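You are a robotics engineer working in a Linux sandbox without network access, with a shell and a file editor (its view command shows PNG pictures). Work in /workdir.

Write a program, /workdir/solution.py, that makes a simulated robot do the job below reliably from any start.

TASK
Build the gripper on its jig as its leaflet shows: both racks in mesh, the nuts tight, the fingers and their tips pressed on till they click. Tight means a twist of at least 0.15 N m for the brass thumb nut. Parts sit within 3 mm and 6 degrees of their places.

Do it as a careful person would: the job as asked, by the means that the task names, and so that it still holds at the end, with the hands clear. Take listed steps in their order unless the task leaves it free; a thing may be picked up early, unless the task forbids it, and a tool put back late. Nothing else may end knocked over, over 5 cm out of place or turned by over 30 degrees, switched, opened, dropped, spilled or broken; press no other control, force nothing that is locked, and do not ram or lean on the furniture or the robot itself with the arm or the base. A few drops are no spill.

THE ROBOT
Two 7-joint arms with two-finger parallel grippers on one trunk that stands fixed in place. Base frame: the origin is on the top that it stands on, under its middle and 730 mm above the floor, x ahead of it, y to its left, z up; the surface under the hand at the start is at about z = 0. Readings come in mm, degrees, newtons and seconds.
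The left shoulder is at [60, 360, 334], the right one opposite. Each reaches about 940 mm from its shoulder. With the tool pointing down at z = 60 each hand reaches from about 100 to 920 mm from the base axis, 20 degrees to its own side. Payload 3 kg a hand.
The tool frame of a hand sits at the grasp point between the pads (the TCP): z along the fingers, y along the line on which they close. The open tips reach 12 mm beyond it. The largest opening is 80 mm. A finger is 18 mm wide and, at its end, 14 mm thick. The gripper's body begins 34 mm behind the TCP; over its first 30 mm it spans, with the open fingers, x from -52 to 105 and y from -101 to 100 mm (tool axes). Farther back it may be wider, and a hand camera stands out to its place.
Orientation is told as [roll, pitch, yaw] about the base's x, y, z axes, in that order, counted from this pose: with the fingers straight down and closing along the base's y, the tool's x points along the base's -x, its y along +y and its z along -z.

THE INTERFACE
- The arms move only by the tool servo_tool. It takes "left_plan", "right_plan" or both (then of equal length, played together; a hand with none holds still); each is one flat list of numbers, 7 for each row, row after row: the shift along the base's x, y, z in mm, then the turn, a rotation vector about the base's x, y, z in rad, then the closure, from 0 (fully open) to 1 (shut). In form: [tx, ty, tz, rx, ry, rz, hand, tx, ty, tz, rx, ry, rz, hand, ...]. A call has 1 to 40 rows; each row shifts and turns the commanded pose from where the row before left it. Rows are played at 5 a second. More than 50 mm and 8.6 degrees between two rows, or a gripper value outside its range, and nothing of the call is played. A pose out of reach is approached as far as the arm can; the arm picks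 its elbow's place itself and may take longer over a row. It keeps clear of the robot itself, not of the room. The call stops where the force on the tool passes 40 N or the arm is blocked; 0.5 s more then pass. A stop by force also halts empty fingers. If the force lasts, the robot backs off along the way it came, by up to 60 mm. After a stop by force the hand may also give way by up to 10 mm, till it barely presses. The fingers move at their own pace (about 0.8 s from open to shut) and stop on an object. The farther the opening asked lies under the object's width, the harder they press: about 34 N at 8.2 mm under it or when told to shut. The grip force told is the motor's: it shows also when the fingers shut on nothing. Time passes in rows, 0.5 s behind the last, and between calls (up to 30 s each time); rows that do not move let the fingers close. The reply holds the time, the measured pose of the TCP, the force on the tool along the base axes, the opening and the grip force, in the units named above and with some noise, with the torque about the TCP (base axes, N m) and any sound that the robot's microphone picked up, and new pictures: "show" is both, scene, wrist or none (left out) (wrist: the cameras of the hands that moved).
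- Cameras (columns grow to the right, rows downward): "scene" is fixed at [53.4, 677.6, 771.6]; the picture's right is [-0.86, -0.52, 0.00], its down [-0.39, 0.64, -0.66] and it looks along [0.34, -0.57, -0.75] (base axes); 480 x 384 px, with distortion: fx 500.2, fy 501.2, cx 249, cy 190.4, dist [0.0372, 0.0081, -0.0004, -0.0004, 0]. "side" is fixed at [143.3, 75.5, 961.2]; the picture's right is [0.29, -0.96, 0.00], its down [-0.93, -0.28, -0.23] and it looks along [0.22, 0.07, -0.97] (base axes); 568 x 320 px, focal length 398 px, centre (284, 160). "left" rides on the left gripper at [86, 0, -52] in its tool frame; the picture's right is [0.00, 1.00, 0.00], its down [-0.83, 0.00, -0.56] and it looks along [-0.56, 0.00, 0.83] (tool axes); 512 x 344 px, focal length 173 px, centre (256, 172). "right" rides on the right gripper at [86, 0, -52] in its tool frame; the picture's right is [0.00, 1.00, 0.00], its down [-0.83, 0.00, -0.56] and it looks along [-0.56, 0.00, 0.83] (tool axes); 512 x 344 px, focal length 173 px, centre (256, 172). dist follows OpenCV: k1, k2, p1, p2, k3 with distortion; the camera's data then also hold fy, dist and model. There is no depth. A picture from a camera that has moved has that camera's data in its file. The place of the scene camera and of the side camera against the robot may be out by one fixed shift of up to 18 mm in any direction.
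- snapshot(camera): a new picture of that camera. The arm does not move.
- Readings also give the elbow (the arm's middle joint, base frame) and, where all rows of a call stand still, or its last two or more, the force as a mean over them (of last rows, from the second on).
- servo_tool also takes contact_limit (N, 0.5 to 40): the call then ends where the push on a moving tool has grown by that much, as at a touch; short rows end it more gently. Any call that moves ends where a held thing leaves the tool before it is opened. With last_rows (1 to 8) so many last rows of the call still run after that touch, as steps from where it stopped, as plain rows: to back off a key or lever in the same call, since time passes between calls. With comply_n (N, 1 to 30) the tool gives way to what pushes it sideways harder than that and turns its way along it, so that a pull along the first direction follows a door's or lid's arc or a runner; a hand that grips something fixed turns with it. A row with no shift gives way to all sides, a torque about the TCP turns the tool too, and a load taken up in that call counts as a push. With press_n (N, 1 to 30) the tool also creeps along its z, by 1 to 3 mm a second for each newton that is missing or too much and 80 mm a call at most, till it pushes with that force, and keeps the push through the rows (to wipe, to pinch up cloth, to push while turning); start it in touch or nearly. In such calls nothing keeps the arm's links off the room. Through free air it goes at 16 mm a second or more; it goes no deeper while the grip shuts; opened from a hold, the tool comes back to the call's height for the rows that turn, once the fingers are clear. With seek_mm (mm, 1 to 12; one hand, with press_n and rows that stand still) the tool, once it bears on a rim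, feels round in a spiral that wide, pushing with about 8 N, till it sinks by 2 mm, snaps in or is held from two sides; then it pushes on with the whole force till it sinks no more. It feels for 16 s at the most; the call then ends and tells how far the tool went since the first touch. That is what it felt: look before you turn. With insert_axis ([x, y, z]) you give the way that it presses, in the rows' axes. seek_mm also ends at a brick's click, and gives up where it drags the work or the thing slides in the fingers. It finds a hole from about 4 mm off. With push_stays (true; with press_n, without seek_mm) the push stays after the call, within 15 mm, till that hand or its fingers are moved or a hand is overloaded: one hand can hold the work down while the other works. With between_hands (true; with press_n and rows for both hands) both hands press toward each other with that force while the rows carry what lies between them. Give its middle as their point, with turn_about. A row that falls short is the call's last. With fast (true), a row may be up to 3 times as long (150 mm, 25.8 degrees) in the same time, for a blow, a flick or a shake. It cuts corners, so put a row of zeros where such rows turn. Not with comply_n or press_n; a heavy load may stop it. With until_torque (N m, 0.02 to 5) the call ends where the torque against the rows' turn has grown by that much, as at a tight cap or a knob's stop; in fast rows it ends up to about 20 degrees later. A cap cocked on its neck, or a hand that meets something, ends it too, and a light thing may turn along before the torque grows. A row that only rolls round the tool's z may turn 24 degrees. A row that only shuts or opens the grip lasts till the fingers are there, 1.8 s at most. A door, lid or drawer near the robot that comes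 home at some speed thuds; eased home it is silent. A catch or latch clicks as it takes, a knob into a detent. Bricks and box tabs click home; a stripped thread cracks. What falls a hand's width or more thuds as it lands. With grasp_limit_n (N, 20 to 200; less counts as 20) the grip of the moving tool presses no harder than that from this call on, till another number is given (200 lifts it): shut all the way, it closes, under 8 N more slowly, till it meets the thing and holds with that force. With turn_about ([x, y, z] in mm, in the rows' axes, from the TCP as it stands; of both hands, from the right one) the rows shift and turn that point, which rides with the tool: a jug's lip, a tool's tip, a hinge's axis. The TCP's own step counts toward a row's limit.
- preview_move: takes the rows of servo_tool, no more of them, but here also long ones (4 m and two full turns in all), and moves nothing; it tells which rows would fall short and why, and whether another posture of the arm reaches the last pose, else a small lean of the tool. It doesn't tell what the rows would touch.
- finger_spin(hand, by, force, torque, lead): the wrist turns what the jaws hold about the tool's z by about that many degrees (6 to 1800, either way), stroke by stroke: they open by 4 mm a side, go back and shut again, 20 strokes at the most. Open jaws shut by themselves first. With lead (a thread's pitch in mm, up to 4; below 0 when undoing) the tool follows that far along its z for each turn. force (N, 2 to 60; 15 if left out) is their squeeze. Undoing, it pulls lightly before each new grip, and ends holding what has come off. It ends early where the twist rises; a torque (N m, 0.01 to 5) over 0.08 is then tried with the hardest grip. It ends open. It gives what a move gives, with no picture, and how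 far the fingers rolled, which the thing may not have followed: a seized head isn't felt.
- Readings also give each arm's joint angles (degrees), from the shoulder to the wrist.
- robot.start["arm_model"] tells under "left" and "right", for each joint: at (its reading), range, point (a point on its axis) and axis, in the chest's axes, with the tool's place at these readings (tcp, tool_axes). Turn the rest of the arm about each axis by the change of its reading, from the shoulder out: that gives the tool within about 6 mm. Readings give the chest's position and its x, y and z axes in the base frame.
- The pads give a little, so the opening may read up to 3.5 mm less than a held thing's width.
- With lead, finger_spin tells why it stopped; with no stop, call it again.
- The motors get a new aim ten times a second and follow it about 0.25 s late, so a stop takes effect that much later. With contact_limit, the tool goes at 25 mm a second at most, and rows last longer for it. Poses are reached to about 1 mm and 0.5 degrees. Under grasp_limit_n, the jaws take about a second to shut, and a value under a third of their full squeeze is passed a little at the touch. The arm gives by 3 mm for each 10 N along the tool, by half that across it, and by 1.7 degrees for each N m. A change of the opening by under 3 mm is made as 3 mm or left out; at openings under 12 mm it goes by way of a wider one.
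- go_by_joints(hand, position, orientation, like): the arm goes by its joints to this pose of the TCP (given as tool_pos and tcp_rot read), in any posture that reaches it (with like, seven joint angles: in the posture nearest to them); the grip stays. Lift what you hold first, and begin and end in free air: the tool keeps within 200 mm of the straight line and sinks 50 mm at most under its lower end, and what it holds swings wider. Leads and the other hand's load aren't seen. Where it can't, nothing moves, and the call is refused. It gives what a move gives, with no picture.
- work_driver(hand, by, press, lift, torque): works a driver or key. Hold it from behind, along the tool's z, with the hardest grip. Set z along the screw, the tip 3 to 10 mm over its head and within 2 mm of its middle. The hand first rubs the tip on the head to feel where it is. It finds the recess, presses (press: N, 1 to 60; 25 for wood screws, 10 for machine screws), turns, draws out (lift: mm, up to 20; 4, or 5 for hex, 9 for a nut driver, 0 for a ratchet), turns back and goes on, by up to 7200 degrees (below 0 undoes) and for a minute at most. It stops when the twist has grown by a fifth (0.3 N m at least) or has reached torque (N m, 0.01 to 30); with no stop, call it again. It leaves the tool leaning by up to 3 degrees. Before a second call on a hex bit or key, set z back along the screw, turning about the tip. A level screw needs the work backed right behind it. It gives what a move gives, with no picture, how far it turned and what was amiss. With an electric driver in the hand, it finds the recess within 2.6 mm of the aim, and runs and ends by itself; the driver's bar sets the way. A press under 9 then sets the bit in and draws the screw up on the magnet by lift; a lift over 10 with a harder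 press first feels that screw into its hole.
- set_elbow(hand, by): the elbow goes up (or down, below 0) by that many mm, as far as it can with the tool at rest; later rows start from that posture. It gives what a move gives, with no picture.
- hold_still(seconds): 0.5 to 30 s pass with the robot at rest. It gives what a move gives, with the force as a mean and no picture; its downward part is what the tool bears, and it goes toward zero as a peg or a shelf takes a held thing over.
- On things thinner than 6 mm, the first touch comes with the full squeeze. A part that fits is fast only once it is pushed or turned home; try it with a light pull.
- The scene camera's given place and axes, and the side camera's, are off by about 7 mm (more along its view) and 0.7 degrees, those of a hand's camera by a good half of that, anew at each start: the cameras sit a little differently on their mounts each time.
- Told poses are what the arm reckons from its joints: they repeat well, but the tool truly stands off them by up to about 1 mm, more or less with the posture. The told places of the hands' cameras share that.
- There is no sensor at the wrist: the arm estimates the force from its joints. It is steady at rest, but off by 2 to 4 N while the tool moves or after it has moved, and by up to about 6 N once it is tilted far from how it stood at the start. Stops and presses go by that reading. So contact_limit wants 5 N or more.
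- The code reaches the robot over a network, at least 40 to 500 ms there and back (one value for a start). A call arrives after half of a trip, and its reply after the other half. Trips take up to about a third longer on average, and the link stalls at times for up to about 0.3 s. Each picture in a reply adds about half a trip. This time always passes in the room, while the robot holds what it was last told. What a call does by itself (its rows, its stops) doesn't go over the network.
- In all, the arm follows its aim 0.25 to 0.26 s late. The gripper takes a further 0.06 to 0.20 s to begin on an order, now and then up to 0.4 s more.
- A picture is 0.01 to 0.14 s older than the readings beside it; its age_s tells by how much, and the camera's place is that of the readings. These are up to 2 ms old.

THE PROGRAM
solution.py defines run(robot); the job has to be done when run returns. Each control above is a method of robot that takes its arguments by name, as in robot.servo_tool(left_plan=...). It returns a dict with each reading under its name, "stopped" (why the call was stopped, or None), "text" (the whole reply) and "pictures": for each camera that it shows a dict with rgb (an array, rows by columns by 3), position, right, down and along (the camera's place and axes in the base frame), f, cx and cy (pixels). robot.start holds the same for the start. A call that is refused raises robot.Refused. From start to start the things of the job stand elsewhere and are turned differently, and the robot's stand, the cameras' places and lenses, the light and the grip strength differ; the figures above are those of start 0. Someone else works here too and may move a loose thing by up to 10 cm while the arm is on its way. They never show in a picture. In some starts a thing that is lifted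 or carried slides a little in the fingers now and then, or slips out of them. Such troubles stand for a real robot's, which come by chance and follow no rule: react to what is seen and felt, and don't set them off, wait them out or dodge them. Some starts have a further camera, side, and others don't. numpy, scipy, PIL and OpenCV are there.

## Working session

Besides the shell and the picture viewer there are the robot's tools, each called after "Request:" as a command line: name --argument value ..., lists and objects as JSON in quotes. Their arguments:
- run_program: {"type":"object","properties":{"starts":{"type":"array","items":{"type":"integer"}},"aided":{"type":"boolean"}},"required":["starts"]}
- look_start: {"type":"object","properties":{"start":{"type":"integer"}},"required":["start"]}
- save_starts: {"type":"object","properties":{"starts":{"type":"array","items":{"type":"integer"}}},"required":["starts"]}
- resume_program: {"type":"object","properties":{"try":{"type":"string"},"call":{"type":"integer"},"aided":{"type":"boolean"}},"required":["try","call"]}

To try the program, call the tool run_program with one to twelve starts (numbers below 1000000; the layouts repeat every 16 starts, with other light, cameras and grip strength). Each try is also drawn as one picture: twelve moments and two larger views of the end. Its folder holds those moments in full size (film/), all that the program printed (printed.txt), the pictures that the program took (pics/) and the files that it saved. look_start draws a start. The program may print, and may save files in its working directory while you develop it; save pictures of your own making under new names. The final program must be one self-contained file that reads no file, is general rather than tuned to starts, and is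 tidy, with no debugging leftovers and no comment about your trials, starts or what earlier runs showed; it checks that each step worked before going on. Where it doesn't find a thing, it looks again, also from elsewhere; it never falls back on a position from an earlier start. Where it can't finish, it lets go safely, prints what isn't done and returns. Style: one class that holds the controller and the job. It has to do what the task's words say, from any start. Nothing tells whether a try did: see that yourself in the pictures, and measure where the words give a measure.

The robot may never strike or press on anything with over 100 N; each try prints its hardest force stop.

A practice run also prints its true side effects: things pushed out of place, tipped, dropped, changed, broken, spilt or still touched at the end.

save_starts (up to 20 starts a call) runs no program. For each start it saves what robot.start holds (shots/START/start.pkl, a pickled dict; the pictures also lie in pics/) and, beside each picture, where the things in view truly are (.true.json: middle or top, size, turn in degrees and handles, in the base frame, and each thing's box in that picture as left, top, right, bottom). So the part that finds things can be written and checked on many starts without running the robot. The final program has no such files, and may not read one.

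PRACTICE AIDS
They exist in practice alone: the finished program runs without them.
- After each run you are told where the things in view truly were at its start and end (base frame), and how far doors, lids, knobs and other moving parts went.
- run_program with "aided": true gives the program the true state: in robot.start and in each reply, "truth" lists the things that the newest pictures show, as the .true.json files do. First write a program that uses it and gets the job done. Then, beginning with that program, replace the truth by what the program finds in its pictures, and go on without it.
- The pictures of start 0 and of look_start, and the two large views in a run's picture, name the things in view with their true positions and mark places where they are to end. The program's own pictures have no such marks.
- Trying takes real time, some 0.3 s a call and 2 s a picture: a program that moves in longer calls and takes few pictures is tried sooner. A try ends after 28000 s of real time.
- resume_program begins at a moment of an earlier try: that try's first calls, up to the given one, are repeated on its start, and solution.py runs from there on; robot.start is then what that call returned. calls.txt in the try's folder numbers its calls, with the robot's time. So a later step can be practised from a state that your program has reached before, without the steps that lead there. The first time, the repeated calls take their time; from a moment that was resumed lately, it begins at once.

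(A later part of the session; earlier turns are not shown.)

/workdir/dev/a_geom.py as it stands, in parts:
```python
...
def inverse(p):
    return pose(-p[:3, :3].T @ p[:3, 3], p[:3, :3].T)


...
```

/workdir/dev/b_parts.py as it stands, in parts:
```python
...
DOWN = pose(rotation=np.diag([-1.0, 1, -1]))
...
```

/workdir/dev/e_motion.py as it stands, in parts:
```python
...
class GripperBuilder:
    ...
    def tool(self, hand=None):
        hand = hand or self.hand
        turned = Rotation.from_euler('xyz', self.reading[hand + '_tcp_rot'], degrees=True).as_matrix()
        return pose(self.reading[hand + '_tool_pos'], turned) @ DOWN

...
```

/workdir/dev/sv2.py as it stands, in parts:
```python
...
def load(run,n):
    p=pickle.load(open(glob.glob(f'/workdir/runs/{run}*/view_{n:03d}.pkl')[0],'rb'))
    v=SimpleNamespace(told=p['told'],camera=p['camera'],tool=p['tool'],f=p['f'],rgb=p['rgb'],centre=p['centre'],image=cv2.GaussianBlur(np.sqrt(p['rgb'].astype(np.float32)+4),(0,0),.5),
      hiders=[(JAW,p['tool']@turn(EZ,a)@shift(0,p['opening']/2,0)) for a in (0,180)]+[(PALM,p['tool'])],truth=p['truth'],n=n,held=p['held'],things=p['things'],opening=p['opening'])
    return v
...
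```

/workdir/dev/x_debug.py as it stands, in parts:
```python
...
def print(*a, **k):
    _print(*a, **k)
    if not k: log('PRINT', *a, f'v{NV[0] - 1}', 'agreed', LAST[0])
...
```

Request:
run_program --starts '[50,51,52,53]' --aided true

```text
start 50: the program ran to its end; ended at 928 s after 677 calls; force stops 0; side effects: none; picture: runs/022_start50/film.png
truly, at the start (base frame, mm): gear motor middle [258.0, 208.0, 32.0], turned 55.0 degrees; motor housing middle [499.0, 365.0, 18.0], turned -75.0 degrees; rack guide middle [369.0, 242.0, 7.0], turned 59.0 degrees; brass pinion middle [505.0, 211.0, 12.0], turned -128.0 degrees; slotted cover middle [482.0, -95.0, 15.0], turned -90.0 degrees; toothed rack middle [230.0, 28.0, 16.0], turned 166.0 degrees; toothed rack middle [380.0, -231.0, 16.0], turned -114.0 degrees; brass thumb nut middle [503.0, 90.0, 8.0], turned -33.0 degrees; gripper finger middle [165.0, -53.0, 6.0], turned -96.0 degrees; rubber fingertip middle [291.0, 69.0, 8.0], turned -120.0 degrees; brass thumb nut middle [213.0, 183.0, 8.0], turned -170.0 degrees; gripper finger middle [313.0, -109.0, 6.0], turned 163.0 degrees; rubber fingertip middle [158.0, 20.0, 8.0], turned 129.0 degrees; gripper leaflet middle [644.0, 87.0, 133.0], turned -91.0 degrees; idler wheel middle [487.0, -330.0, 6.0], turned -90.0 degrees; can motor middle [507.0, -410.0, 20.0], turned -90.0 degrees
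truly, at the end (base frame, mm): gear motor middle [396.0, 75.0, 52.0], turned 150.0 degrees; motor housing middle [396.0, 76.0, 44.0], turned 90.0 degrees; rack guide middle [396.0, 75.0, 68.0], turned -90.0 degrees; brass pinion middle [402.0, 84.0, 77.0], turned 89.0 degrees; slotted cover middle [482.0, -95.0, 15.0], turned -90.0 degrees; toothed rack middle [230.0, 28.0, 16.0], turned 166.0 degrees; toothed rack middle [380.0, -231.0, 16.0], turned -114.0 degrees; brass thumb nut middle [503.0, 90.0, 8.0], turned -33.0 degrees; gripper finger middle [165.0, -53.0, 6.0], turned -96.0 degrees; rubber fingertip middle [291.0, 69.0, 8.0], turned -120.0 degrees; brass thumb nut middle [213.0, 183.0, 8.0], turned -170.0 degrees; gripper finger middle [313.0, -109.0, 6.0], turned 163.0 degrees; rubber fingertip middle [158.0, 20.0, 8.0], turned 129.0 degrees; turntable base middle [407.0, -595.0, 48.0], turned -90.0 degrees; drive roller middle [257.0, -535.0, 7.0], turned -90.0 degrees; speed knob middle [252.0, -480.0, 8.0], turned -90.0 degrees
Trying again: the housing has slid in the fingers.
Trying again: the housing has slid in the fingers.
Trying again: the housing has slid in the fingers.
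Trying again: the housing has slid in the fingers.
Trying again: the pinion slipped out of the fingers.
Trying again: no pinion was found.
Trying again: a pinion is not where it was.
Trying again: no pinion was found.
Trying again: no pinion was found.
Trying again: no pinion was found.
Trying again: no pinion was found.
Trying again: no pinion was found.
Trying again: no pinion was found.
Trying again: no pinion was found.
Trying again: no pinion was found.
Trying again: no pinion was found.
Not done: the pinion isn't fitted; the first rack isn't fitted; the second rack isn't fitted; the cover isn't fitted; the first nut isn't fitted; the second nut isn't fitted; the first finger isn't fitted; the second finger isn't fitted; the first tip isn't fitted; the second tip isn't fitted.

start 51: the program ran to its end; ended at 320 s after 114 calls; force stops 0; side effects: none; picture: runs/022_start51/film.png
truly, at the start (base frame, mm): gear motor middle [441.0, 263.0, 32.0], turned 42.0 degrees; motor housing middle [464.0, 335.0, 18.0], turned 68.0 degrees; rack guide middle [224.0, 318.0, 7.0], turned -157.0 degrees; brass pinion middle [474.0, 188.0, 12.0], turned -123.0 degrees; slotted cover middle [482.0, -45.0, 15.0], turned -90.0 degrees; toothed rack middle [209.0, 50.0, 16.0], turned -41.0 degrees; toothed rack middle [241.0, -143.0, 16.0], turned 152.0 degrees; brass thumb nut middle [376.0, 308.0, 8.0], turned -80.0 degrees; gripper finger middle [323.0, -96.0, 6.0], turned 53.0 degrees; rubber fingertip middle [235.0, 118.0, 8.0], turned 90.0 degrees; brass thumb nut middle [433.0, -182.0, 8.0], turned 68.0 degrees; gripper finger middle [328.0, 60.0, 6.0], turned -67.0 degrees; rubber fingertip middle [232.0, -37.0, 8.0], turned -83.0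 degrees; gripper leaflet middle [646.0, 125.0, 133.0], turned -90.0 degrees; idler wheel middle [487.0, -280.0, 6.0], turned -90.0 degrees; can motor middle [507.0, -360.0, 20.0], turned -90.0 degrees
truly, at the end (base frame, mm): gear motor middle [441.0, 290.0, 13.0], turned -17.0 degrees; motor housing middle [473.0, 361.0, 18.0], turned 58.0 degrees; rack guide middle [224.0, 318.0, 7.0], turned -157.0 degrees; brass pinion middle [474.0, 188.0, 12.0], turned -123.0 degrees; slotted cover middle [482.0, -45.0, 15.0], turned -90.0 degrees; toothed rack middle [209.0, 50.0, 16.0], turned -41.0 degrees; toothed rack middle [241.0, -143.0, 16.0], turned 152.0 degrees; brass thumb nut middle [376.0, 308.0, 8.0], turned -80.0 degrees; gripper finger middle [323.0, -96.0, 6.0], turned 53.0 degrees; rubber fingertip middle [235.0, 118.0, 8.0], turned 90.0 degrees; brass thumb nut middle [433.0, -182.0, 8.0], turned 68.0 degrees; gripper finger middle [311.0, -5.0, 6.0], turned -90.0 degrees; rubber fingertip middle [232.0, -37.0, 8.0], turned -83.0 degrees; gripper leaflet middle [646.0, 125.0, 133.0], turned -90.0 degrees; turntable base middle [407.0, -545.0, 48.0], turned -90.0 degrees; black knurled nut middle [257.0, -540.0, 8.0], turned -90.0 degrees
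Trying again: the motor slipped out of the fingers.
Trying again: the pinion can't be seen from near.
Trying again: the pinion can't be seen from near.
Trying again: no way to park the left arm.
Trying again: no way to park the left arm.
Trying again: no way to park the left arm.
Trying again: no way to park the left arm.
Trying again: no way to park the left arm.
Trying again: no way to park the left arm.
Trying again: no way to park the left arm.
Trying again: no way to park the left arm.
Trying again: no way to park the left arm.
Trying again: no way to park the left arm.
Trying again: no way to park the left arm.
Not done: the motor isn't fitted; the housing isn't fitted; the guide isn't fitted; the pinion isn't fitted; the first rack isn't fitted; the second rack isn't fitted; the cover isn't fitted; the first nut isn't fitted; the second nut isn't fitted; the first finger isn't fitted; the second finger isn't fitted; the first tip isn't fitted; the second tip isn't fitted.

start 52: the program ran to its end; ended at 1033 s after 708 calls; force stops 0; side effects: none; picture: runs/022_start52/film.png
truly, at the start (base frame, mm): gear motor middle [386.0, 220.0, 32.0], turned 108.0 degrees; motor housing middle [237.0, 236.0, 18.0], turned -170.0 degrees; rack guide middle [109.0, 181.0, 7.0], turned -76.0 degrees; brass pinion middle [309.0, 244.0, 12.0], turned 149.0 degrees; slotted cover middle [432.0, -95.0, 15.0], turned -90.0 degrees; toothed rack middle [331.0, 337.0, 16.0], turned 176.0 degrees; toothed rack middle [442.0, 178.0, 16.0], turned 70.0 degrees; brass thumb nut middle [206.0, -162.0, 8.0], turned 157.0 degrees; gripper finger middle [226.0, 133.0, 6.0], turned -145.0 degrees; rubber fingertip middle [352.0, -182.0, 8.0], turned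 -32.0 degrees; brass thumb nut middle [434.0, -182.0, 8.0], turned 24.0 degrees; gripper finger middle [181.0, 11.0, 6.0], turned -139.0 degrees; rubber fingertip middle [217.0, -53.0, 8.0], turned 142.0 degrees; gripper leaflet middle [596.0, 75.0, 133.0], turned -90.0 degrees; idler wheel middle [437.0, -330.0, 6.0], turned -90.0 degrees
truly, at the end (base frame, mm): gear motor middle [347.0, 75.0, 52.0], turned -111.0 degrees; motor housing middle [347.0, 75.0, 44.0], turned -90.0 degrees; rack guide middle [347.0, 75.0, 68.0], turned -90.0 degrees; brass pinion middle [157.0, 218.0, 10.0], turned -126.0 degrees; slotted cover middle [432.0, -95.0, 15.0], turned -90.0 degrees; toothed rack middle [331.0, 337.0, 16.0], turned 176.0 degrees; toothed rack middle [442.0, 178.0, 16.0], turned 70.0 degrees; brass thumb nut middle [206.0, -162.0, 8.0], turned 157.0 degrees; gripper finger middle [226.0, 133.0, 6.0], turned -145.0 degrees; rubber fingertip middle [352.0, -182.0, 8.0], turned -32.0 degrees; brass thumb nut middle [434.0, -182.0, 8.0], turned 24.0 degrees; gripper finger middle [181.0, 11.0, 6.0], turned -139.0 degrees; rubber fingertip middle [217.0, -53.0, 8.0], turned 142.0 degrees
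Trying again: the motor slipped out of the fingers.
Trying again: the guide slipped out of the fingers.
Trying again: the pinion slipped out of the fingers.
Trying again: no way to park the right arm.
Trying again: no way to park the right arm.
Trying again: no way to park the right arm.
Trying again: no way to park the right arm.
Trying again: no way to park the right arm.
Trying again: no way to park the right arm.
Trying again: no way to park the right arm.
Trying again: no way to park the right arm.
Trying again: no way to park the right arm.
Trying again: no way to park the right arm.
Trying again: no way to park the right arm.
Trying again: no way to park the right arm.
Not done: the pinion isn't fitted; the first rack isn't fitted; the second rack isn't fitted; the cover isn't fitted; the first nut isn't fitted; the second nut isn't fitted; the first finger isn't fitted; the second finger isn't fitted; the first tip isn't fitted; the second tip isn't fitted.

start 53: the program ran to its end; ended at 1239 s after 744 calls; force stops 0; side effects: none; picture: runs/022_start53/film.png
truly, at the start (base frame, mm): gear motor middle [362.0, 255.0, 32.0], turned 136.0 degrees; motor housing middle [502.0, 408.0, 18.0], turned 63.0 degrees; rack guide middle [221.0, 247.0, 7.0], turned 162.0 degrees; brass pinion middle [95.0, 48.0, 12.0], turned -18.0 degrees; slotted cover middle [482.0, -45.0, 15.0], turned -90.0 degrees; toothed rack middle [484.0, 164.0, 16.0], turned 33.0 degrees; toothed rack middle [90.0, -22.0, 16.0], turned -174.0 degrees; brass thumb nut middle [225.0, -8.0, 8.0], turned 53.0 degrees; gripper finger middle [309.0, -189.0, 6.0], turned -15.0 degrees; rubber fingertip middle [205.0, 49.0, 8.0], turned -129.0 degrees; brass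 thumb nut middle [397.0, 358.0, 8.0], turned -144.0 degrees; gripper finger middle [394.0, -119.0, 6.0], turned -91.0 degrees; rubber fingertip middle [301.0, 86.0, 8.0], turned 153.0 degrees; gripper leaflet middle [646.0, 125.0, 133.0], turned -90.0 degrees; idler wheel middle [487.0, -280.0, 6.0], turned -90.0 degrees
truly, at the end (base frame, mm): gear motor middle [397.0, 125.0, 52.0], turned -127.0 degrees; motor housing middle [397.0, 126.0, 44.0], turned 90.0 degrees; rack guide middle [397.0, 125.0, 68.0], turned 89.0 degrees; brass pinion middle [396.0, 125.0, 77.0], turned -162.0 degrees; slotted cover middle [482.0, -45.0, 15.0], turned -90.0 degrees; toothed rack middle [484.0, 166.0, 5.0], turned 152.0 degrees; toothed rack middle [411.0, 108.0, 81.0], turned 89.0 degrees; gripper finger middle [309.0, -189.0, 6.0], turned -15.0 degrees; rubber fingertip middle [205.0, 49.0, 8.0], turned -129.0 degrees; brass thumb nut middle [397.0, 358.0, 8.0], turned -144.0 degrees; gripper finger middle [394.0, -119.0, 6.0], turned -91.0 degrees; rubber fingertip middle [301.0, 86.0, 8.0], turned 153.0 degrees; turntable base middle [407.0, -545.0, 48.0], turned -90.0 degrees; black knurled nut middle [257.0, -540.0, 8.0], turned -90.0 degrees; drive roller middle [257.0, -485.0, 7.0], turned -90.0 degrees; black knurled nut middle [257.0, -595.0, 8.0], turned -90.0 degrees
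Trying again: the pinion slipped out of the fingers.
Trying again: the rack slipped out of the fingers.
Trying again: no way to take a rack.
Trying again: no way to take a rack.
Trying again: no way to take a rack.
Trying again: no way to take a rack.
Trying again: no way to take a rack.
Trying again: no way to take a rack.
Trying again: no way to take a rack.
Trying again: no way to take a rack.
Trying again: no way to take a rack.
Trying again: no way to take a rack.
Trying again: no way to take a rack.
Trying again: no way to take a rack.
Not done: the second rack isn't fitted; the cover isn't fitted; the first nut isn't fitted; the second nut isn't fitted; the first finger isn't fitted; the second finger isn't fitted; the first tip isn't fitted; the second tip isn't fitted.
```

```bash
cd /workdir/runs; echo == 50; grep -v preview 022_start50/log.txt | cut -c1-160 | sed -n 1,75p
```

```text
== 50
DROPS {'rack': 1, 'pinion': 1}
calibrate left [ 3.1  0.8 -6.  -0.  -0.3  0.1] jig [396.5  74.   -2.2  -0.1   0.1  -0. ]
survey missing [] #45
calibrate right [ 3.9  0.3  4.1 -0.1  0.2 -0.3] jig [397.   74.4  -2.1   0.   -0.   -0. ]
  refit motor v21 [ 1.3  0.6 -0.6 -0.  -0.  -0. ] 0.76 est-true [-0.5 -0.9 -2.2] yaw -6.0/55.0 tilt 0.0/0
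  take True 1 lean 0.0 w 24.0 spot [] #81
  held v23 [-0.6  0.6 -0.8  0.3 -0.  -0.2] 0.69 0.32 est-true [ 0.7 -1.  -0.7] yaw 179.9/151.0 tilt 0.6/0
  assembly [-0.   0.  -0.1 -0.  -0.  -0.1] 0.87
    sink (11, 3) False at [-1.4  0.7 11.2  0.1 -0.1 -0. ]
  held v24 [ 0.1  0.   0.2  0.1 -0.  -0.1] 0.63 0.46 est-true [ 0.4 -0.3 -1. ] yaw 179.9/151.0 tilt 0.1/0
  assembly [ 0.1  0.  -0.1  0.  -0.  -0.1] 0.91
    sink (3, 1.2) False at [-0.2  0.3  3.2 -0.   0.3  0. ]
    sink (3, 2.5) False at [-0.2  0.3  2.9 -0.   0.3 -0.1]
    sink (-3.5, 1.2) True at [-0.3  0.1  1.  -0.   0.3  0. ]
  assembly [-0.1  0.1  0.2 -0.1 -0.1  0. ] 0.85
  confirm v25 [-0.4 -0.2 -0.   0.  -0.   0. ] 0.78 est-true [-0.6 -0.7 -2.3] yaw 90.0/150.0 tilt 0.1/0
DONE motor #98 t=163.6 cpu=24
  refit housing v27 [ 1.6  0.4  0.4  0.  -0.   0.2] 0.86 est-true [-0.1 -0.7 -1.2] yaw 104.7/-75.0 tilt 0.0/0
  take True 0 lean 0.0 w 47.4 spot [] #116
PRINT Trying again: the housing has slid in the fingers. v29 agreed 0.81
  set_down [ 219. -131.   73.] #130
  refit housing v31 [-0.6 -0.5 -1.4 -0.   0.   0. ] 0.9 est-true [-0.2 -1.4 -1.9] yaw 90.0/-90.0 tilt 0.0/0
  take True 0 lean 0.0 w 47.4 spot [] #145
  held v33 [-0.4  0.7 -0.3 -0.1  0.1  0. ] 0.71 0.14 est-true [ 0.9 -0.6 -1.4] yaw -90.2/90.0 tilt 0.1/0
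  assembly [ 0.3  0.3 -0.   0.1  0.1 -0. ] 0.87
    sink (69.5, 3) False at [ 1.   0.9 68.8  0.1 -0.2 -0.2]
PRINT Trying again: the housing has slid in the fingers. v34 agreed 0.77
  set_down [ 221. -132.   66.] #163
  refit housing v36 [ 1.  -2.3 -0.9 -0.  -0.   0.5] 0.89 est-true [-0.5 -1.7 -1.4] yaw -149.5/31.0 tilt 0.0/0
  take True 0 lean 0.0 w 47.4 spot [] #176
PRINT Trying again: the housing has slid in the fingers. v38 agreed 0.81
  set_down [ 221. -132.   64.] #189
  refit housing v40 [ 0.  -1.3 -1.3  0.   0.   0.9] 0.89 est-true [-0.7 -0.6 -1.8] yaw -149.1/31.0 tilt 0.0/0
  take True 0 lean 0.0 w 47.4 spot [] #205
PRINT Trying again: the housing has slid in the fingers. v42 agreed 0.8
  set_down [ 219. -130.   69.] #219
  refit housing v44 [-0.3 -0.4 -1.2 -0.   0.   0. ] 0.87 est-true [-0.3 -1.4 -1.7] yaw 90.0/-90.0 tilt 0.0/0
  take True 0 lean 0.0 w 47.4 spot [] #235
  held v46 [-0.6  0.5 -0.4 -0.2  0.1  0.1] 0.69 0.48 est-true [ 1.4 -0.2 -0.6] yaw -90.1/90.0 tilt 0.2/1
  assembly [ 0.5  0.4  0.3  0.  -0.1  0. ] 0.86
    sink (69.5, 3) False at [-0.   0.1 70.  -0.2 -0.  -0.1]
  held v47 [-0.3  0.2 -0.1  0.   0.  -0.1] 0.7 0.52 est-true [ 0.9 -0.8 -1.1] yaw -90.0/90.0 tilt 0.2/1
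  assembly [ 0.3  0.3  0.4 -0.  -0.  -0.1] 0.88
    sink (61.5, 1.2) False at [ 0.   0.3 61.9  0.   0.   0.3]
    sink (3, 2.5) True at [ 0.   0.3  6.3  0.1  0.  -0.2]
   #249 8 3 z 61.7 F [2.9, -0.2, 7.3] w 47.4 | the left tool went since the first touch: [-0.5, 1.0, -0.9]
    push (8,) at [-0.8  0.1  0.1 -0.2  0.3  0.2]
  assembly [ 0.   0.3  0.2  0.  -0.2 -0.1] 0.67
  confirm v48 [-0.2  0.5  0.1  0.   0.   0.1] 0.84 est-true [ 0.2 -1.2 -2.4] yaw 89.9/90.0 tilt 0.1/0
DONE housing #252 t=402.9 cpu=28
  refit guide v50 [ 1.1  0.4  0.3 -0.  -0.  -0.1] 0.84 est-true [-1.1 -0.5 -1.2] yaw 58.7/59.0 tilt 0.1/0
  take True 0 lean 15.0 w 46.4 spot [] #267
  held v52 [-1.8 -1.2 -0.4  0.3 -0.4 -0.5] 0.82 0.82 est-true [-0.4 -0.2 -0.8] yaw 90.6/-89.0 tilt 0.5/0
  assembly [-0.9  0.9  0.7 -0.   0.2  0. ] 0.62
    sink (34.5, 3) False at [ 0.8  4.4 34.2  0.2 -0.1  0. ]
  held v53 [ 0.2 -0.3  0.3 -0.  -0.  -0. ] 0.82 0.82 est-true [-0.8  0.1 -1.3] yaw 90.0/-90.0 tilt 0.4/0
  assembly [-0.9  1.   0.3 -0.1 -0.  -0.2] 0.67
    sink (26.5, 1.2) False at [ 0.3  0.4 26.4 -0.1 -0.1  0.2]
    sink (3, 2.5) False at [ 0.3 -0.1  3.6 -0.1 -0.1  0.2]
    sink (-3.5, 1.2) True at [ 0.1 -0.3  0.7 -0.1 -0.2  0.2]
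  assembly [-0.1  0.8  0.2  0.1 -0.2  0.1] 0.41
  confirm v54 [-0.4  0.5  0.1 -0.   0.  -0. ] 0.78 est-true [-0.1 -0.7 -1.9] yaw 90.0/-90.0 tilt 0.1/0
DONE guide #287 t=452.1 cpu=29
  refit pinion v55 [ 1.3  1.1  0.1 -0.   0.   0. ] 0.86 est-true [ 0.2 -0.6 -0.6] yaw 21.0/-128.0 tilt 0.0/0
  study pinion v55 est-true [ 0.2 -0.6 -0.6] yaw 15.6/-128.0 tilt 0.0/0
  refit pinion v57 [-0.5 -0.4 -0.4  0.  -0.  -0. ] 0.86 est-true [-0.3 -0.9 -1.1] yaw 15.6/-128.0 tilt 0.0/0
  take True 0 lean 0.0 w 13.1 spot [] #305
DROP pinion [417.   95.2 136.5] jig [396.4  74.7]
PRINT Trying again: the pinion slipped out of the fingers. v57 agreed 0.86
find_again missing ['pinion'] v69 #346
find_again missing ['pinion'] v77 #370
PRINT Trying again: no pinion was found. v77 agreed 0.37
  rest pinion [ 415. -216.   12.] [-0.9  0.2 -0.2] est-true [   1.7 -301.9  -68. ] yaw -31.0/89.0 tilt 103.3/87
find_again missing [] v89 #409
PRINT Trying again: a pinion is not where it was. v90 agreed 0.22
```

```bash
cd /workdir/runs; echo == 51; cut -c1-200 022_start51/log.txt | head -40; tail -22 022_start51/calls.txt | cut -c1-200
```

```text
== 51
DROPS {'nut': 1, 'rack': 1, 'pinion': 1, 'cover': 1}
calibrate left [ 4.5 -1.4  8.3 -0.  -0.  -0.2] jig [397.5 124.5   1.   -0.    0.    0.1]
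survey missing [] #45
  refit finger v15 [-0.5 -0.4  0.7  0.   0.  -0.1] 0.81 est-true [ 1.  -1.7  1.2] yaw 113.3/-67.0 tilt 101.9/103
  take True 0 lean 19.0 w 32.0 spot [array([320.,  23.])] #60
  set_down [310.  17.  57.] #67
  refit motor v17 [-0.5 -0.7  0.3  0.  -0.   0. ] 0.84 est-true [ 1.1 -0.4  0.7] yaw -0.0/42.0 tilt 0.0/0
  take True 0 lean 7.0 w 24.1 spot [] #80
   #82 z 126.7 F [0.5, 0.7, -0.5] w 0.0 | stopped in row 5: the held thing left the tool
PRINT Trying again: the motor slipped out of the fingers. v17 agreed 0.84
  rest motor [433. 260.  13.] [-1.   0.2  0. ] est-true [ 1.1 -0.2  0. ] yaw 163.8/-17.0 tilt 90.0/90
find_again missing [] v23 #101
  take False 0 lean 0.0 w 79.9 spot [array([385., -15.])] #101
  take False 0 lean 0.0 w 79.9 spot [array([385., -15.])] #101
  take False 0 lean 0.0 w 79.9 spot [array([145., -71.])] #101
  take False 0 lean 0.0 w 79.9 spot [array([145., -71.])] #101
  take False 0 lean 0.0 w 79.9 spot [array([415.,  -5.])] #101
  take False 0 lean 0.0 w 79.9 spot [array([415.,  -5.])] #101
  take False 0 lean 0.0 w 79.9 spot [array([415.,  -5.])] #101
  take False 0 lean 0.0 w 79.9 spot [array([415.,  -5.])] #101
  take False 0 lean 0.0 w 79.9 spot [array([415.,  -5.])] #101
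  take False 0 lean 0.0 w 79.9 spot [array([415.,  -5.])] #101
  take False 0 lean 0.0 w 79.9 spot [array([415.,  -5.])] #101
  take False 0 lean 0.0 w 79.9 spot [array([415.,  -5.])] #101
  take False 0 lean 0.0 w 79.9 spot [array([385., -15.])] #101
  take False 0 lean 0.0 w 79.9 spot [array([385., -15.])] #101
  take False 0 lean 0.0 w 79.9 spot [array([385., -15.])] #101
  take False 0 lean 0.0 w 79.9 spot [array([385., -15.])] #101
PRINT Trying again: the pinion can't be seen from near. v23 agreed 0.2
   #102 z 79.3 F [-1.1, 0.9, 0.4] w 79.9 | left hand out of reach, approached as far as the arm can: row 3 (row 3: joint 5, 6 at its end (1 is at the shoulder); short by 8.0 mm and 0.0 degrees)
  take False 0 lean 1.0 w 79.9 spot [array([385., -15.])] #102
  take False 0 lean 1.0 w 79.9 spot [array([385., -15.])] #102
  take False 0 lean 1.0 w 79.9 spot [array([145., -71.])] #102
  take False 0 lean 1.0 w 79.9 spot [array([145., -71.])] #102
  take False 0 lean 1.0 w 79.9 spot [array([415.,  -5.])] #102
  take False 0 lean 1.0 w 79.9 spot [array([415.,  -5.])] #102
  take False 0 lean 1.0 w 79.9 spot [array([354.,  -9.])] #102
  take False 0 lean 1.0 w 79.9 spot [array([354.,  -9.])] #102
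  take False 0 lean 1.0 w 79.9 spot [array([415.,  -5.])] #102
  take False 0 lean 1.0 w 79.9 spot [array([415.,  -5.])] #102
93 191.6 s preview_move
94 195.1 s servo_tool
95 195.5 s snapshot
96 198.2 s preview_move
97 202.3 s servo_tool
98 202.7 s snapshot
99 203.4 s preview_move
100 210.2 s servo_tool
101 210.6 s snapshot
102 241.7 s servo_tool
103 269.7 s servo_tool
104 275.1 s servo_tool
105 279.7 s servo_tool
106 285.1 s servo_tool
107 289.6 s servo_tool
108 295.0 s servo_tool
109 299.4 s servo_tool
110 308.4 s servo_tool
111 312.7 s servo_tool
112 317.1 s servo_tool
113 318.3 s servo_tool
114 319.4 s servo_tool
```

```bash
cd /workdir/runs; echo == 52; grep -v "take False" 022_start52/log.txt | grep -vE "sink|assembly|held" | cut -c1-220 | head -50; echo == 53; grep -vE "sink|assembly|held" 022_start53/log.txt | cut -c1-180 | sed -n 12,50p; cd ../dev; python - <<'E'
from sv2 import *
for n in range(18,24):
    v=load('022_start51',n); print(n,v.tool[:3,3],Rotation.from_matrix((v.tool@inverse(DOWN))[:3,:3]).as_euler('xyz',degrees=True))
E
```

```text
== 52
DROPS {'pinion': 1, 'nut': 1, 'motor': 1, 'guide': 1}
calibrate left [ 0.5 -1.1  7.2 -0.   0.3 -0. ] jig [346.9  75.4   0.3   0.    0.1   0.1]
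survey missing [] #45
  refit motor v15 [-0.2 -0.5  0.5  0.  -0.   0. ] 0.7 est-true [-0.1  1.   0.1] yaw 9.0/108.0 tilt 0.0/0
  take True 0 lean 8.0 w 23.9 spot [] #60
DROP motor [382.5 214.   73.7] jig [346.9  75.4]
PRINT Trying again: the motor slipped out of the fingers. v15 agreed 0.7
  rest motor [389. 237.  14.] [-1.   0.2  0. ] est-true [ 0.3 -0.1  0.5] yaw 157.7/157.0 tilt 90.0/90
find_again missing [] v23 #89
  refit motor v25 [-0.3  0.9  0.4  0.  -0.  -0.6] 0.7 est-true [0.4 0.7 0.9] yaw 157.1/157.0 tilt 90.0/90
  take True 0 lean 23.0 w 23.7 spot [array([445., 349.])] #105
  set_down [453. 356.  70.] #112
  refit motor v27 [-0.9 -1.3  0.8  0.   0.   0. ] 0.76 est-true [0.6 0.4 0.3] yaw 60.0/-82.0 tilt 0.0/0
  take True 0 lean 8.0 w 23.9 spot [] #128
  confirm v31 [ 0.3 -0.2  0.  -0.   0.  -0. ] 0.59 est-true [0.  0.3 0.3] yaw 90.2/-111.0 tilt 0.2/0
DONE motor #148 t=281.3 cpu=32
calibrate right [ -3.    1.1 -11.6  -0.1   0.1   0.2] jig [346.6  75.6   0.2  -0.1  -0.1  -0.1]
  refit housing v39 [-0.9 -0.9  0.1 -0.   0.  -0. ] 0.88 est-true [-1.   0.3  0.7] yaw 10.3/-170.0 tilt 0.0/0
  take True 1 lean 0.0 w 47.3 spot [] #181
  confirm v43 [ 0.4  0.1  0.1 -0.  -0.   0.3] 0.84 est-true [-0.3  0.5  0.1] yaw 90.2/-90.0 tilt 0.3/0
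DONE housing #199 t=383.1 cpu=35
  refit guide v45 [-0.5 -0.8  0.7  0.  -0.  -0.2] 0.84 est-true [-0.8 -0.7  1.1] yaw 103.5/-76.0 tilt 0.0/0
  take True 1 lean 0.0 w 46.3 spot [] #214
DROP guide [120.4 202.8  51.6] jig [346.5  75.3]
PRINT Trying again: the guide slipped out of the fingers. v45 agreed 0.84
   #220 preview right hand would fall short: row 2, 3, 4, 5, 6 (row 2: the arm would meet the other arm; short by 159.0 mm and
   #221 preview right hand would fall short: row 2, 3, 4, 5, 6 (row 2: the arm would meet the other arm; short by 156.0 mm and
   #228 preview right hand would fall short: row 8, 9, 10, 11, 12, 13, 14, 15, 16, 17 (row 8: the arm would meet the other arm
   #229 preview right hand would fall short: row 8, 9, 10, 11, 12, 13, 14, 15, 16, 17 (row 8: the arm would meet the other arm
   #234 preview right hand would fall short: row 2, 3, 4, 5, 6, 7, 8, 9, 10 (row 2: the arm would meet the other arm; short by
   #235 preview right hand would fall short: row 2, 3, 4, 5, 6, 7, 8, 9, 10 (row 2: the arm would meet the other arm; short by
   #236 preview right hand would fall short: row 2, 3, 4, 5, 6, 7, 8, 9, 10 (row 2: the arm would meet the other arm; short by
   #237 preview right hand would fall short: row 2, 3, 4, 5, 6, 7, 8, 9, 10 (row 2: the arm would meet the other arm; short by
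   #238 preview right hand would fall short: row 2, 3, 4, 5, 6, 7, 8, 9 (row 2: the arm would meet the other arm; short by 222
   #239 preview right hand would fall short: row 2, 3, 4, 5, 6, 7, 8, 9 (row 2: the arm would meet the other arm; short by 224
   #240 preview right hand would fall short: row 2, 3, 4, 5, 6, 7, 8, 9 (row 2: the arm would meet the other arm; short by 220
   #241 preview right hand would fall short: row 2, 3, 4, 5, 6, 7, 8, 9 (row 2: the arm would meet the other arm; short by 46.
   #242 preview right hand would fall short: row 2, 3, 4, 5, 6, 7, 8, 9, 10, 11, 12, 13, 14, 15, 16, 17 (row 2: the arm would 
   #243 preview right hand would fall short: row 2, 3, 4, 5, 6, 7, 8, 9, 10, 11, 12, 13, 14, 15, 16, 17 (row 2: the arm would 
   #244 preview right hand would fall short: row 2, 3, 4, 5, 6, 7, 8, 9, 10, 11, 12, 13, 14, 15, 16, 17 (row 2: the arm would 
   #255 preview right hand would fall short: row 15, 16, 17, 18 (row 15: the arm would meet the other arm; short by 1.0 mm and
   #256 preview right hand would fall short: row 15, 16, 17, 18 (row 15: the arm would meet the other arm; short by 3.0 mm and
   #257 preview right hand would fall short: row 17, 18 (row 17: the arm would meet the other arm; short by 29.0 mm and 17.0 d
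   #258 preview right hand would fall short: row 17, 18 (row 17: the arm would meet the other arm; short by 26.0 mm and 11.0 d
   #259 preview right hand would fall short: row 14, 15, 16, 17, 18 (row 14: the arm would meet the robot's body; short by 5.0
   #260 preview right hand would fall short: row 14, 15, 16, 17, 18 (row 14: the arm would meet the robot's body; short by 4.0
   #261 preview right hand would fall short: row 17, 18 (row 17: the arm would meet the robot's body; short by 6.0 mm and 3.0 
   #262 preview right hand would fall short: row 17, 18 (row 17: the arm would meet the robot's body; short by 6.0 mm and 2.0 
   #263 preview right hand would fall short: row 13, 14, 15, 16 (row 13: the arm would meet the robot's body; short by 1.0 mm 
   #267 preview right hand would fall short: row 3, 4, 5, 6, 7, 8, 9, 10, 11, 12, 13 (row 3: the arm would meet the other arm;
== 53
  confirm v31 [-0.6  0.7  0.  -0.   0.1  0.1] 0.8 est-true [-0.8 -0.3 -1. ] yaw 90.0/90.0 tilt 0.2/0
DONE housing #137 t=221.8 cpu=24
  refit guide v33 [ 0.5  0.1  0.5  0.  -0.  -0.2] 0.84 est-true [-0.3  0.3  0.2] yaw 161.7/162.0 tilt 0.0/0
  take True 1 lean 0.0 w 46.4 spot [] #155
  confirm v37 [ 0.3  0.1  0.1 -0.  -0.  -0.6] 0.8 est-true [-0.7  0.1 -0.6] yaw 89.2/89.0 tilt 0.1/0
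DONE guide #175 t=279.0 cpu=25
  refit pinion v38 [-0.1  0.3 -0.1 -0.  -0.   0. ] 0.76 est-true [-0.7  0.1  0.1] yaw 6.0/-18.0 tilt 0.0/0
  study pinion v38 est-true [-0.7  0.1  0.1] yaw 17.9/-18.0 tilt 0.0/0
  refit pinion v40 [-1.  -0.6 -0.6 -0.  -0.  -0. ] 0.66 est-true [-1.8 -0.6 -0.5] yaw 17.9/-18.0 tilt 0.0/0
  take True 1 lean 22.0 w 13.1 spot [] #193
DROP pinion [185.8  63.7 120.2] jig [397.1 125.2]
   #196 z 120.0 F [-1.4, 0.0, -0.4] w 26.2 | heard: thud
PRINT Trying again: the pinion slipped out of the fingers. v40 agreed 0.66
  rest pinion [179.  59.   0.] [0. 0. 1.] est-true [-0.1 -0.3  0.1] yaw 15.0/-18.0 tilt 0.0/0
find_again missing [] v48 #224
  refit pinion v49 [ 0.   0.5 -0.1 -0.  -0.  -0. ] 0.82 est-true [-0.1  0.2  0.1] yaw 15.0/-18.0 tilt 0.0/0
  study pinion v49 est-true [-0.1  0.2  0.1] yaw 18.1/-18.0 tilt 0.0/0
  refit pinion v51 [ 0.1 -0.3 -0.1  0.   0.   0. ] 0.82 est-true [ 0.  -0.1 -0. ] yaw 18.1/-18.0 tilt 0.0/0
  take True 1 lean 15.0 w 13.1 spot [] #238
  confirm v55 [ 0.3  0.1  0.   0.  -0.   0. ] 0.74 est-true [ 0.5 -0.8 -0.4] yaw 89.7/-162.0 tilt 0.7/0
DONE pinion #258 t=424.9 cpu=36
  refit rack v57 [ 0.6 -0.2  0.4 -0.  -0.  -0. ] 0.66 est-true [ 0.1 -0.6  0.8] yaw 32.5/33.0 tilt 0.0/0
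  take True 1 lean 15.0 w 7.0 spot [] #273
DROP rack [455.  149.8 106.3] jig [397.6 124.3]
PRINT Trying again: the rack slipped out of the fingers. v57 agreed 0.66
  rest rack [510. 148.   6.] [ 0.  1. -0.] est-true [ 0.4 -0.2  0.9] yaw 120.6/121.0 tilt 90.1/90
find_again missing [] v65 #303
  refit rack v67 [ 0.5 -0.4 -0.4 -0.   0.  -0.1] 0.68 est-true [-0.7 -0.5 -0.1] yaw -173.8/-174.0 tilt 0.0/0
  take True 1 lean 23.0 w 7.0 spot [] #318
  confirm v71 [-0.  -0.4  0.  -0.  -0.3 -0. ] 0.7 est-true [-0.9 -0.1 -0.6] yaw 89.0/89.0 tilt 0.4/0
DONE first rack #336 t=541.6 cpu=47
PRINT Trying again: no way to take a rack. v71 agreed 0.7
   #357 preview right hand would fall short: row 5, 6, 7 (row 5: joint 3, 7 at its end (1 is at the shoulder); short by 2.0 mm
   #358 preview right hand would fall short: row 6 (row 6: joint 3, 7 at its end (1 is at the shoulder); short by 53.0 mm and 
   #362 preview right hand would fall short: row 8, 9, 10, 11 (row 8: joint 3, 6 at its end (1 is at the shoulder); short by 1
   #363 preview right hand would fall short: row 5, 6 (row 5: joint 3, 7 at its end (1 is at the shoulder); short by 22.0 mm a
  rest rack [509. 147.   5.] [ 0.  1. -0.] est-true [ 0.1 -1.1 -0.2] yaw 120.7/121.0 tilt 90.1/90
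find_again missing [] v79 #366
PRINT Trying again: no way to take a rack. v79 agreed 0.2
18 [450.9 189.4 205.7] [-0.1  0.   0. ]
19 [443.2 129.4 163.5] [-0.3 -0.2 49.9]
20 [442.6 248.8 163.1] [ -0.2   0.  -50.1]
21 [319.4 189.4 109. ] [-0.1 19.7 -0.2]
22 [418.5 228.   90.2] [  0.  -20.1 -40.2]
23 [470.2 272.   57.4] [ 0.  -0.1 69.8]
```

```bash
cd /workdir; cp solution.py /tmp/sol_keep.py; cat > solution.py <<'E'
def run(robot):
    r = robot.hold_still(seconds=0.5)
    for h in ('left', 'right'): print(h, r[h + '_joint angles'], r[h + '_tool_pos'], r[h + '_tcp_rot'], r[h + '_elbow'])
E
python - <<'E'
import pickle,numpy as np
s=pickle.load(open('/workdir/shots/3/start.pkl','rb')); print(s['arm_model']['left']['range'])
E
ls runs/022_start51/film; tail -5 runs/022_start52/log.txt | cut -c1-200; grep -n "no way to park" runs/022_start52/log.txt | head -1; grep -B14 -m1 "no way to park" runs/022_start52/log.txt | cut -c1-220
```

```text
[[-164.0, 164.0], [-99.0, 99.0], [-164.0, 164.0], [6.0, 174.0], [-164.0, 164.0], [-33.0, 179.0], [-209.0, 119.0]]
00_0s.png
01_21s.png
02_36s.png
03_62s.png
04_80s.png
05_112s.png
06_125s.png
07_153s.png
08_170s.png
09_202s.png
10_270s.png
11_320s.png
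   #706 preview right hand would fall short: row 1 (row 1: the arm would meet the other arm; short by 15.0 mm and 0.0 degrees;
   #707 preview right hand would fall short: row 1 (row 1: the arm would meet the other arm; short by 15.0 mm and 0.0 degrees;
PRINT Trying again: no way to park the right arm. v73 agreed 0.73
   #708 z 42.2 F [1.2, 0.1, 0.6] w 29.9 | right hand out of reach, approached as far as the arm can: row 1 (row 1: the arm would meet the other arm; short by 10.0 mm and 0.0 degrees)
PRINT Not done: the pinion isn't fitted; the first rack isn't fitted; the second rack isn't fitted; the cover isn't fitted; the first nut isn't fitted; the second nut isn't fitted; the first finger is
151:PRINT Trying again: no way to park the right arm. v73 agreed 0.73
   #416 preview right hand would fall short: row 1, 2, 3, 4, 5, 6, 7, 8, 9, 10, 11, 12 (row 1: the arm would meet the other ar
   #417 preview right hand would fall short: row 1, 2, 3, 4, 5, 6, 7, 8, 9, 10, 11, 12, 13 (row 1: the arm would meet the othe
   #418 preview right hand would fall short: row 1, 2, 3, 4, 5, 6, 7, 8, 9, 10, 11, 12, 13 (row 1: the arm would meet the othe
   #419 preview right hand would fall short: row 1, 2, 3, 4, 5, 6, 7, 8, 9, 10, 11, 12, 13 (row 1: the arm would meet the othe
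   #420 preview right hand would fall short: row 1, 2, 3, 4, 5, 6, 7, 8, 9, 10, 11, 12, 13 (row 1: the arm would meet the othe
   #421 preview right hand would fall short: row 1, 2, 3, 4, 5, 6, 7, 8, 9, 10, 11, 12, 13 (row 1: the arm would meet the othe
   #422 preview right hand would fall short: row 1, 2, 3, 4, 5, 6, 7, 8, 9, 10, 11, 12, 13 (row 1: the arm would meet the othe
   #423 preview right hand would fall short: row 1, 2, 3, 4, 5, 6, 7, 8, 9, 10, 11, 12, 13 (row 1: the arm would meet the othe
   #424 preview right hand would fall short: row 1, 2, 3, 4, 5, 6, 7, 8, 9, 10, 11, 12, 13 (row 1: the arm would meet the othe
  take False 1 lean 7.0 w 29.9 spot [array([157., 217.])] #424
   #425 preview right hand would fall short: row 1, 2, 3 (row 1: the arm would meet the other arm; short by 37.0 mm and 0.0 de
   #426 preview right hand would fall short: row 1, 2, 3 (row 1: the arm would meet the other arm; short by 37.0 mm and 0.0 de
   #427 preview right hand would fall short: row 1, 2, 3 (row 1: the arm would meet the other arm; short by 37.0 mm and 0.0 de
   #428 preview right hand would fall short: row 1, 2 (row 1: the arm would meet the other arm; short by 37.0 mm and 0.0 degre
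PRINT Trying again: no way to park the right arm. v73 agreed 0.73
```

Request:
resume_program --try "022_start51" --call 101

```text
start 51: the program ran to its end; ended at 212 s after 1 calls; force stops 0; side effects: none; picture: runs/023_start51/film.png
truly, at the start (base frame, mm): gear motor middle [441.0, 263.0, 32.0], turned 42.0 degrees; motor housing middle [464.0, 335.0, 18.0], turned 68.0 degrees; rack guide middle [224.0, 318.0, 7.0], turned -157.0 degrees; brass pinion middle [474.0, 188.0, 12.0], turned -123.0 degrees; slotted cover middle [482.0, -45.0, 15.0], turned -90.0 degrees; toothed rack middle [209.0, 50.0, 16.0], turned -41.0 degrees; toothed rack middle [241.0, -143.0, 16.0], turned 152.0 degrees; brass thumb nut middle [376.0, 308.0, 8.0], turned -80.0 degrees; gripper finger middle [323.0, -96.0, 6.0], turned 53.0 degrees; rubber fingertip middle [235.0, 118.0, 8.0], turned 90.0 degrees; brass thumb nut middle [433.0, -182.0, 8.0], turned 68.0 degrees; gripper finger middle [328.0, 60.0, 6.0], turned -67.0 degrees; rubber fingertip middle [232.0, -37.0, 8.0], turned -83.0 degrees; gripper leaflet middle [646.0, 125.0, 133.0], turned -90.0 degrees; idler wheel middle [487.0, -280.0, 6.0], turned -90.0 degrees; can motor middle [507.0, -360.0, 20.0], turned -90.0 degrees
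truly, at the end (base frame, mm): gear motor middle [441.0, 290.0, 13.0], turned -17.0 degrees; motor housing middle [473.0, 361.0, 18.0], turned 58.0 degrees; rack guide middle [224.0, 318.0, 7.0], turned -157.0 degrees; brass pinion middle [474.0, 188.0, 12.0], turned -123.0 degrees; slotted cover middle [482.0, -45.0, 15.0], turned -90.0 degrees; toothed rack middle [209.0, 50.0, 16.0], turned -41.0 degrees; toothed rack middle [241.0, -143.0, 16.0], turned 152.0 degrees; brass thumb nut middle [376.0, 308.0, 8.0], turned -80.0 degrees; gripper finger middle [323.0, -96.0, 6.0], turned 53.0 degrees; rubber fingertip middle [235.0, 118.0, 8.0], turned 90.0 degrees; brass thumb nut middle [433.0, -182.0, 8.0], turned 68.0 degrees; gripper finger middle [311.0, -5.0, 6.0], turned -90.0 degrees; rubber fingertip middle [232.0, -37.0, 8.0], turned -83.0 degrees; gripper leaflet middle [646.0, 125.0, 133.0], turned -90.0 degrees; turntable base middle [407.0, -545.0, 48.0], turned -90.0 degrees; black knurled nut middle [257.0, -540.0, 8.0], turned -90.0 degrees
left [-0.3, 34.0, 17.0, 117.2, 161.5, -31.3, -80.4] [470.3, 272.0, 57.7] [0.0, -0.1, 69.8] [302.1, 337.1, 552.2]
right [-7.2, -43.8, -17.8, 149.1, -12.9, 73.6, 13.2] [350.2, -519.8, 379.5] [-0.1, -0.1, -29.8] [-103.9, -365.1, 616.0]
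```

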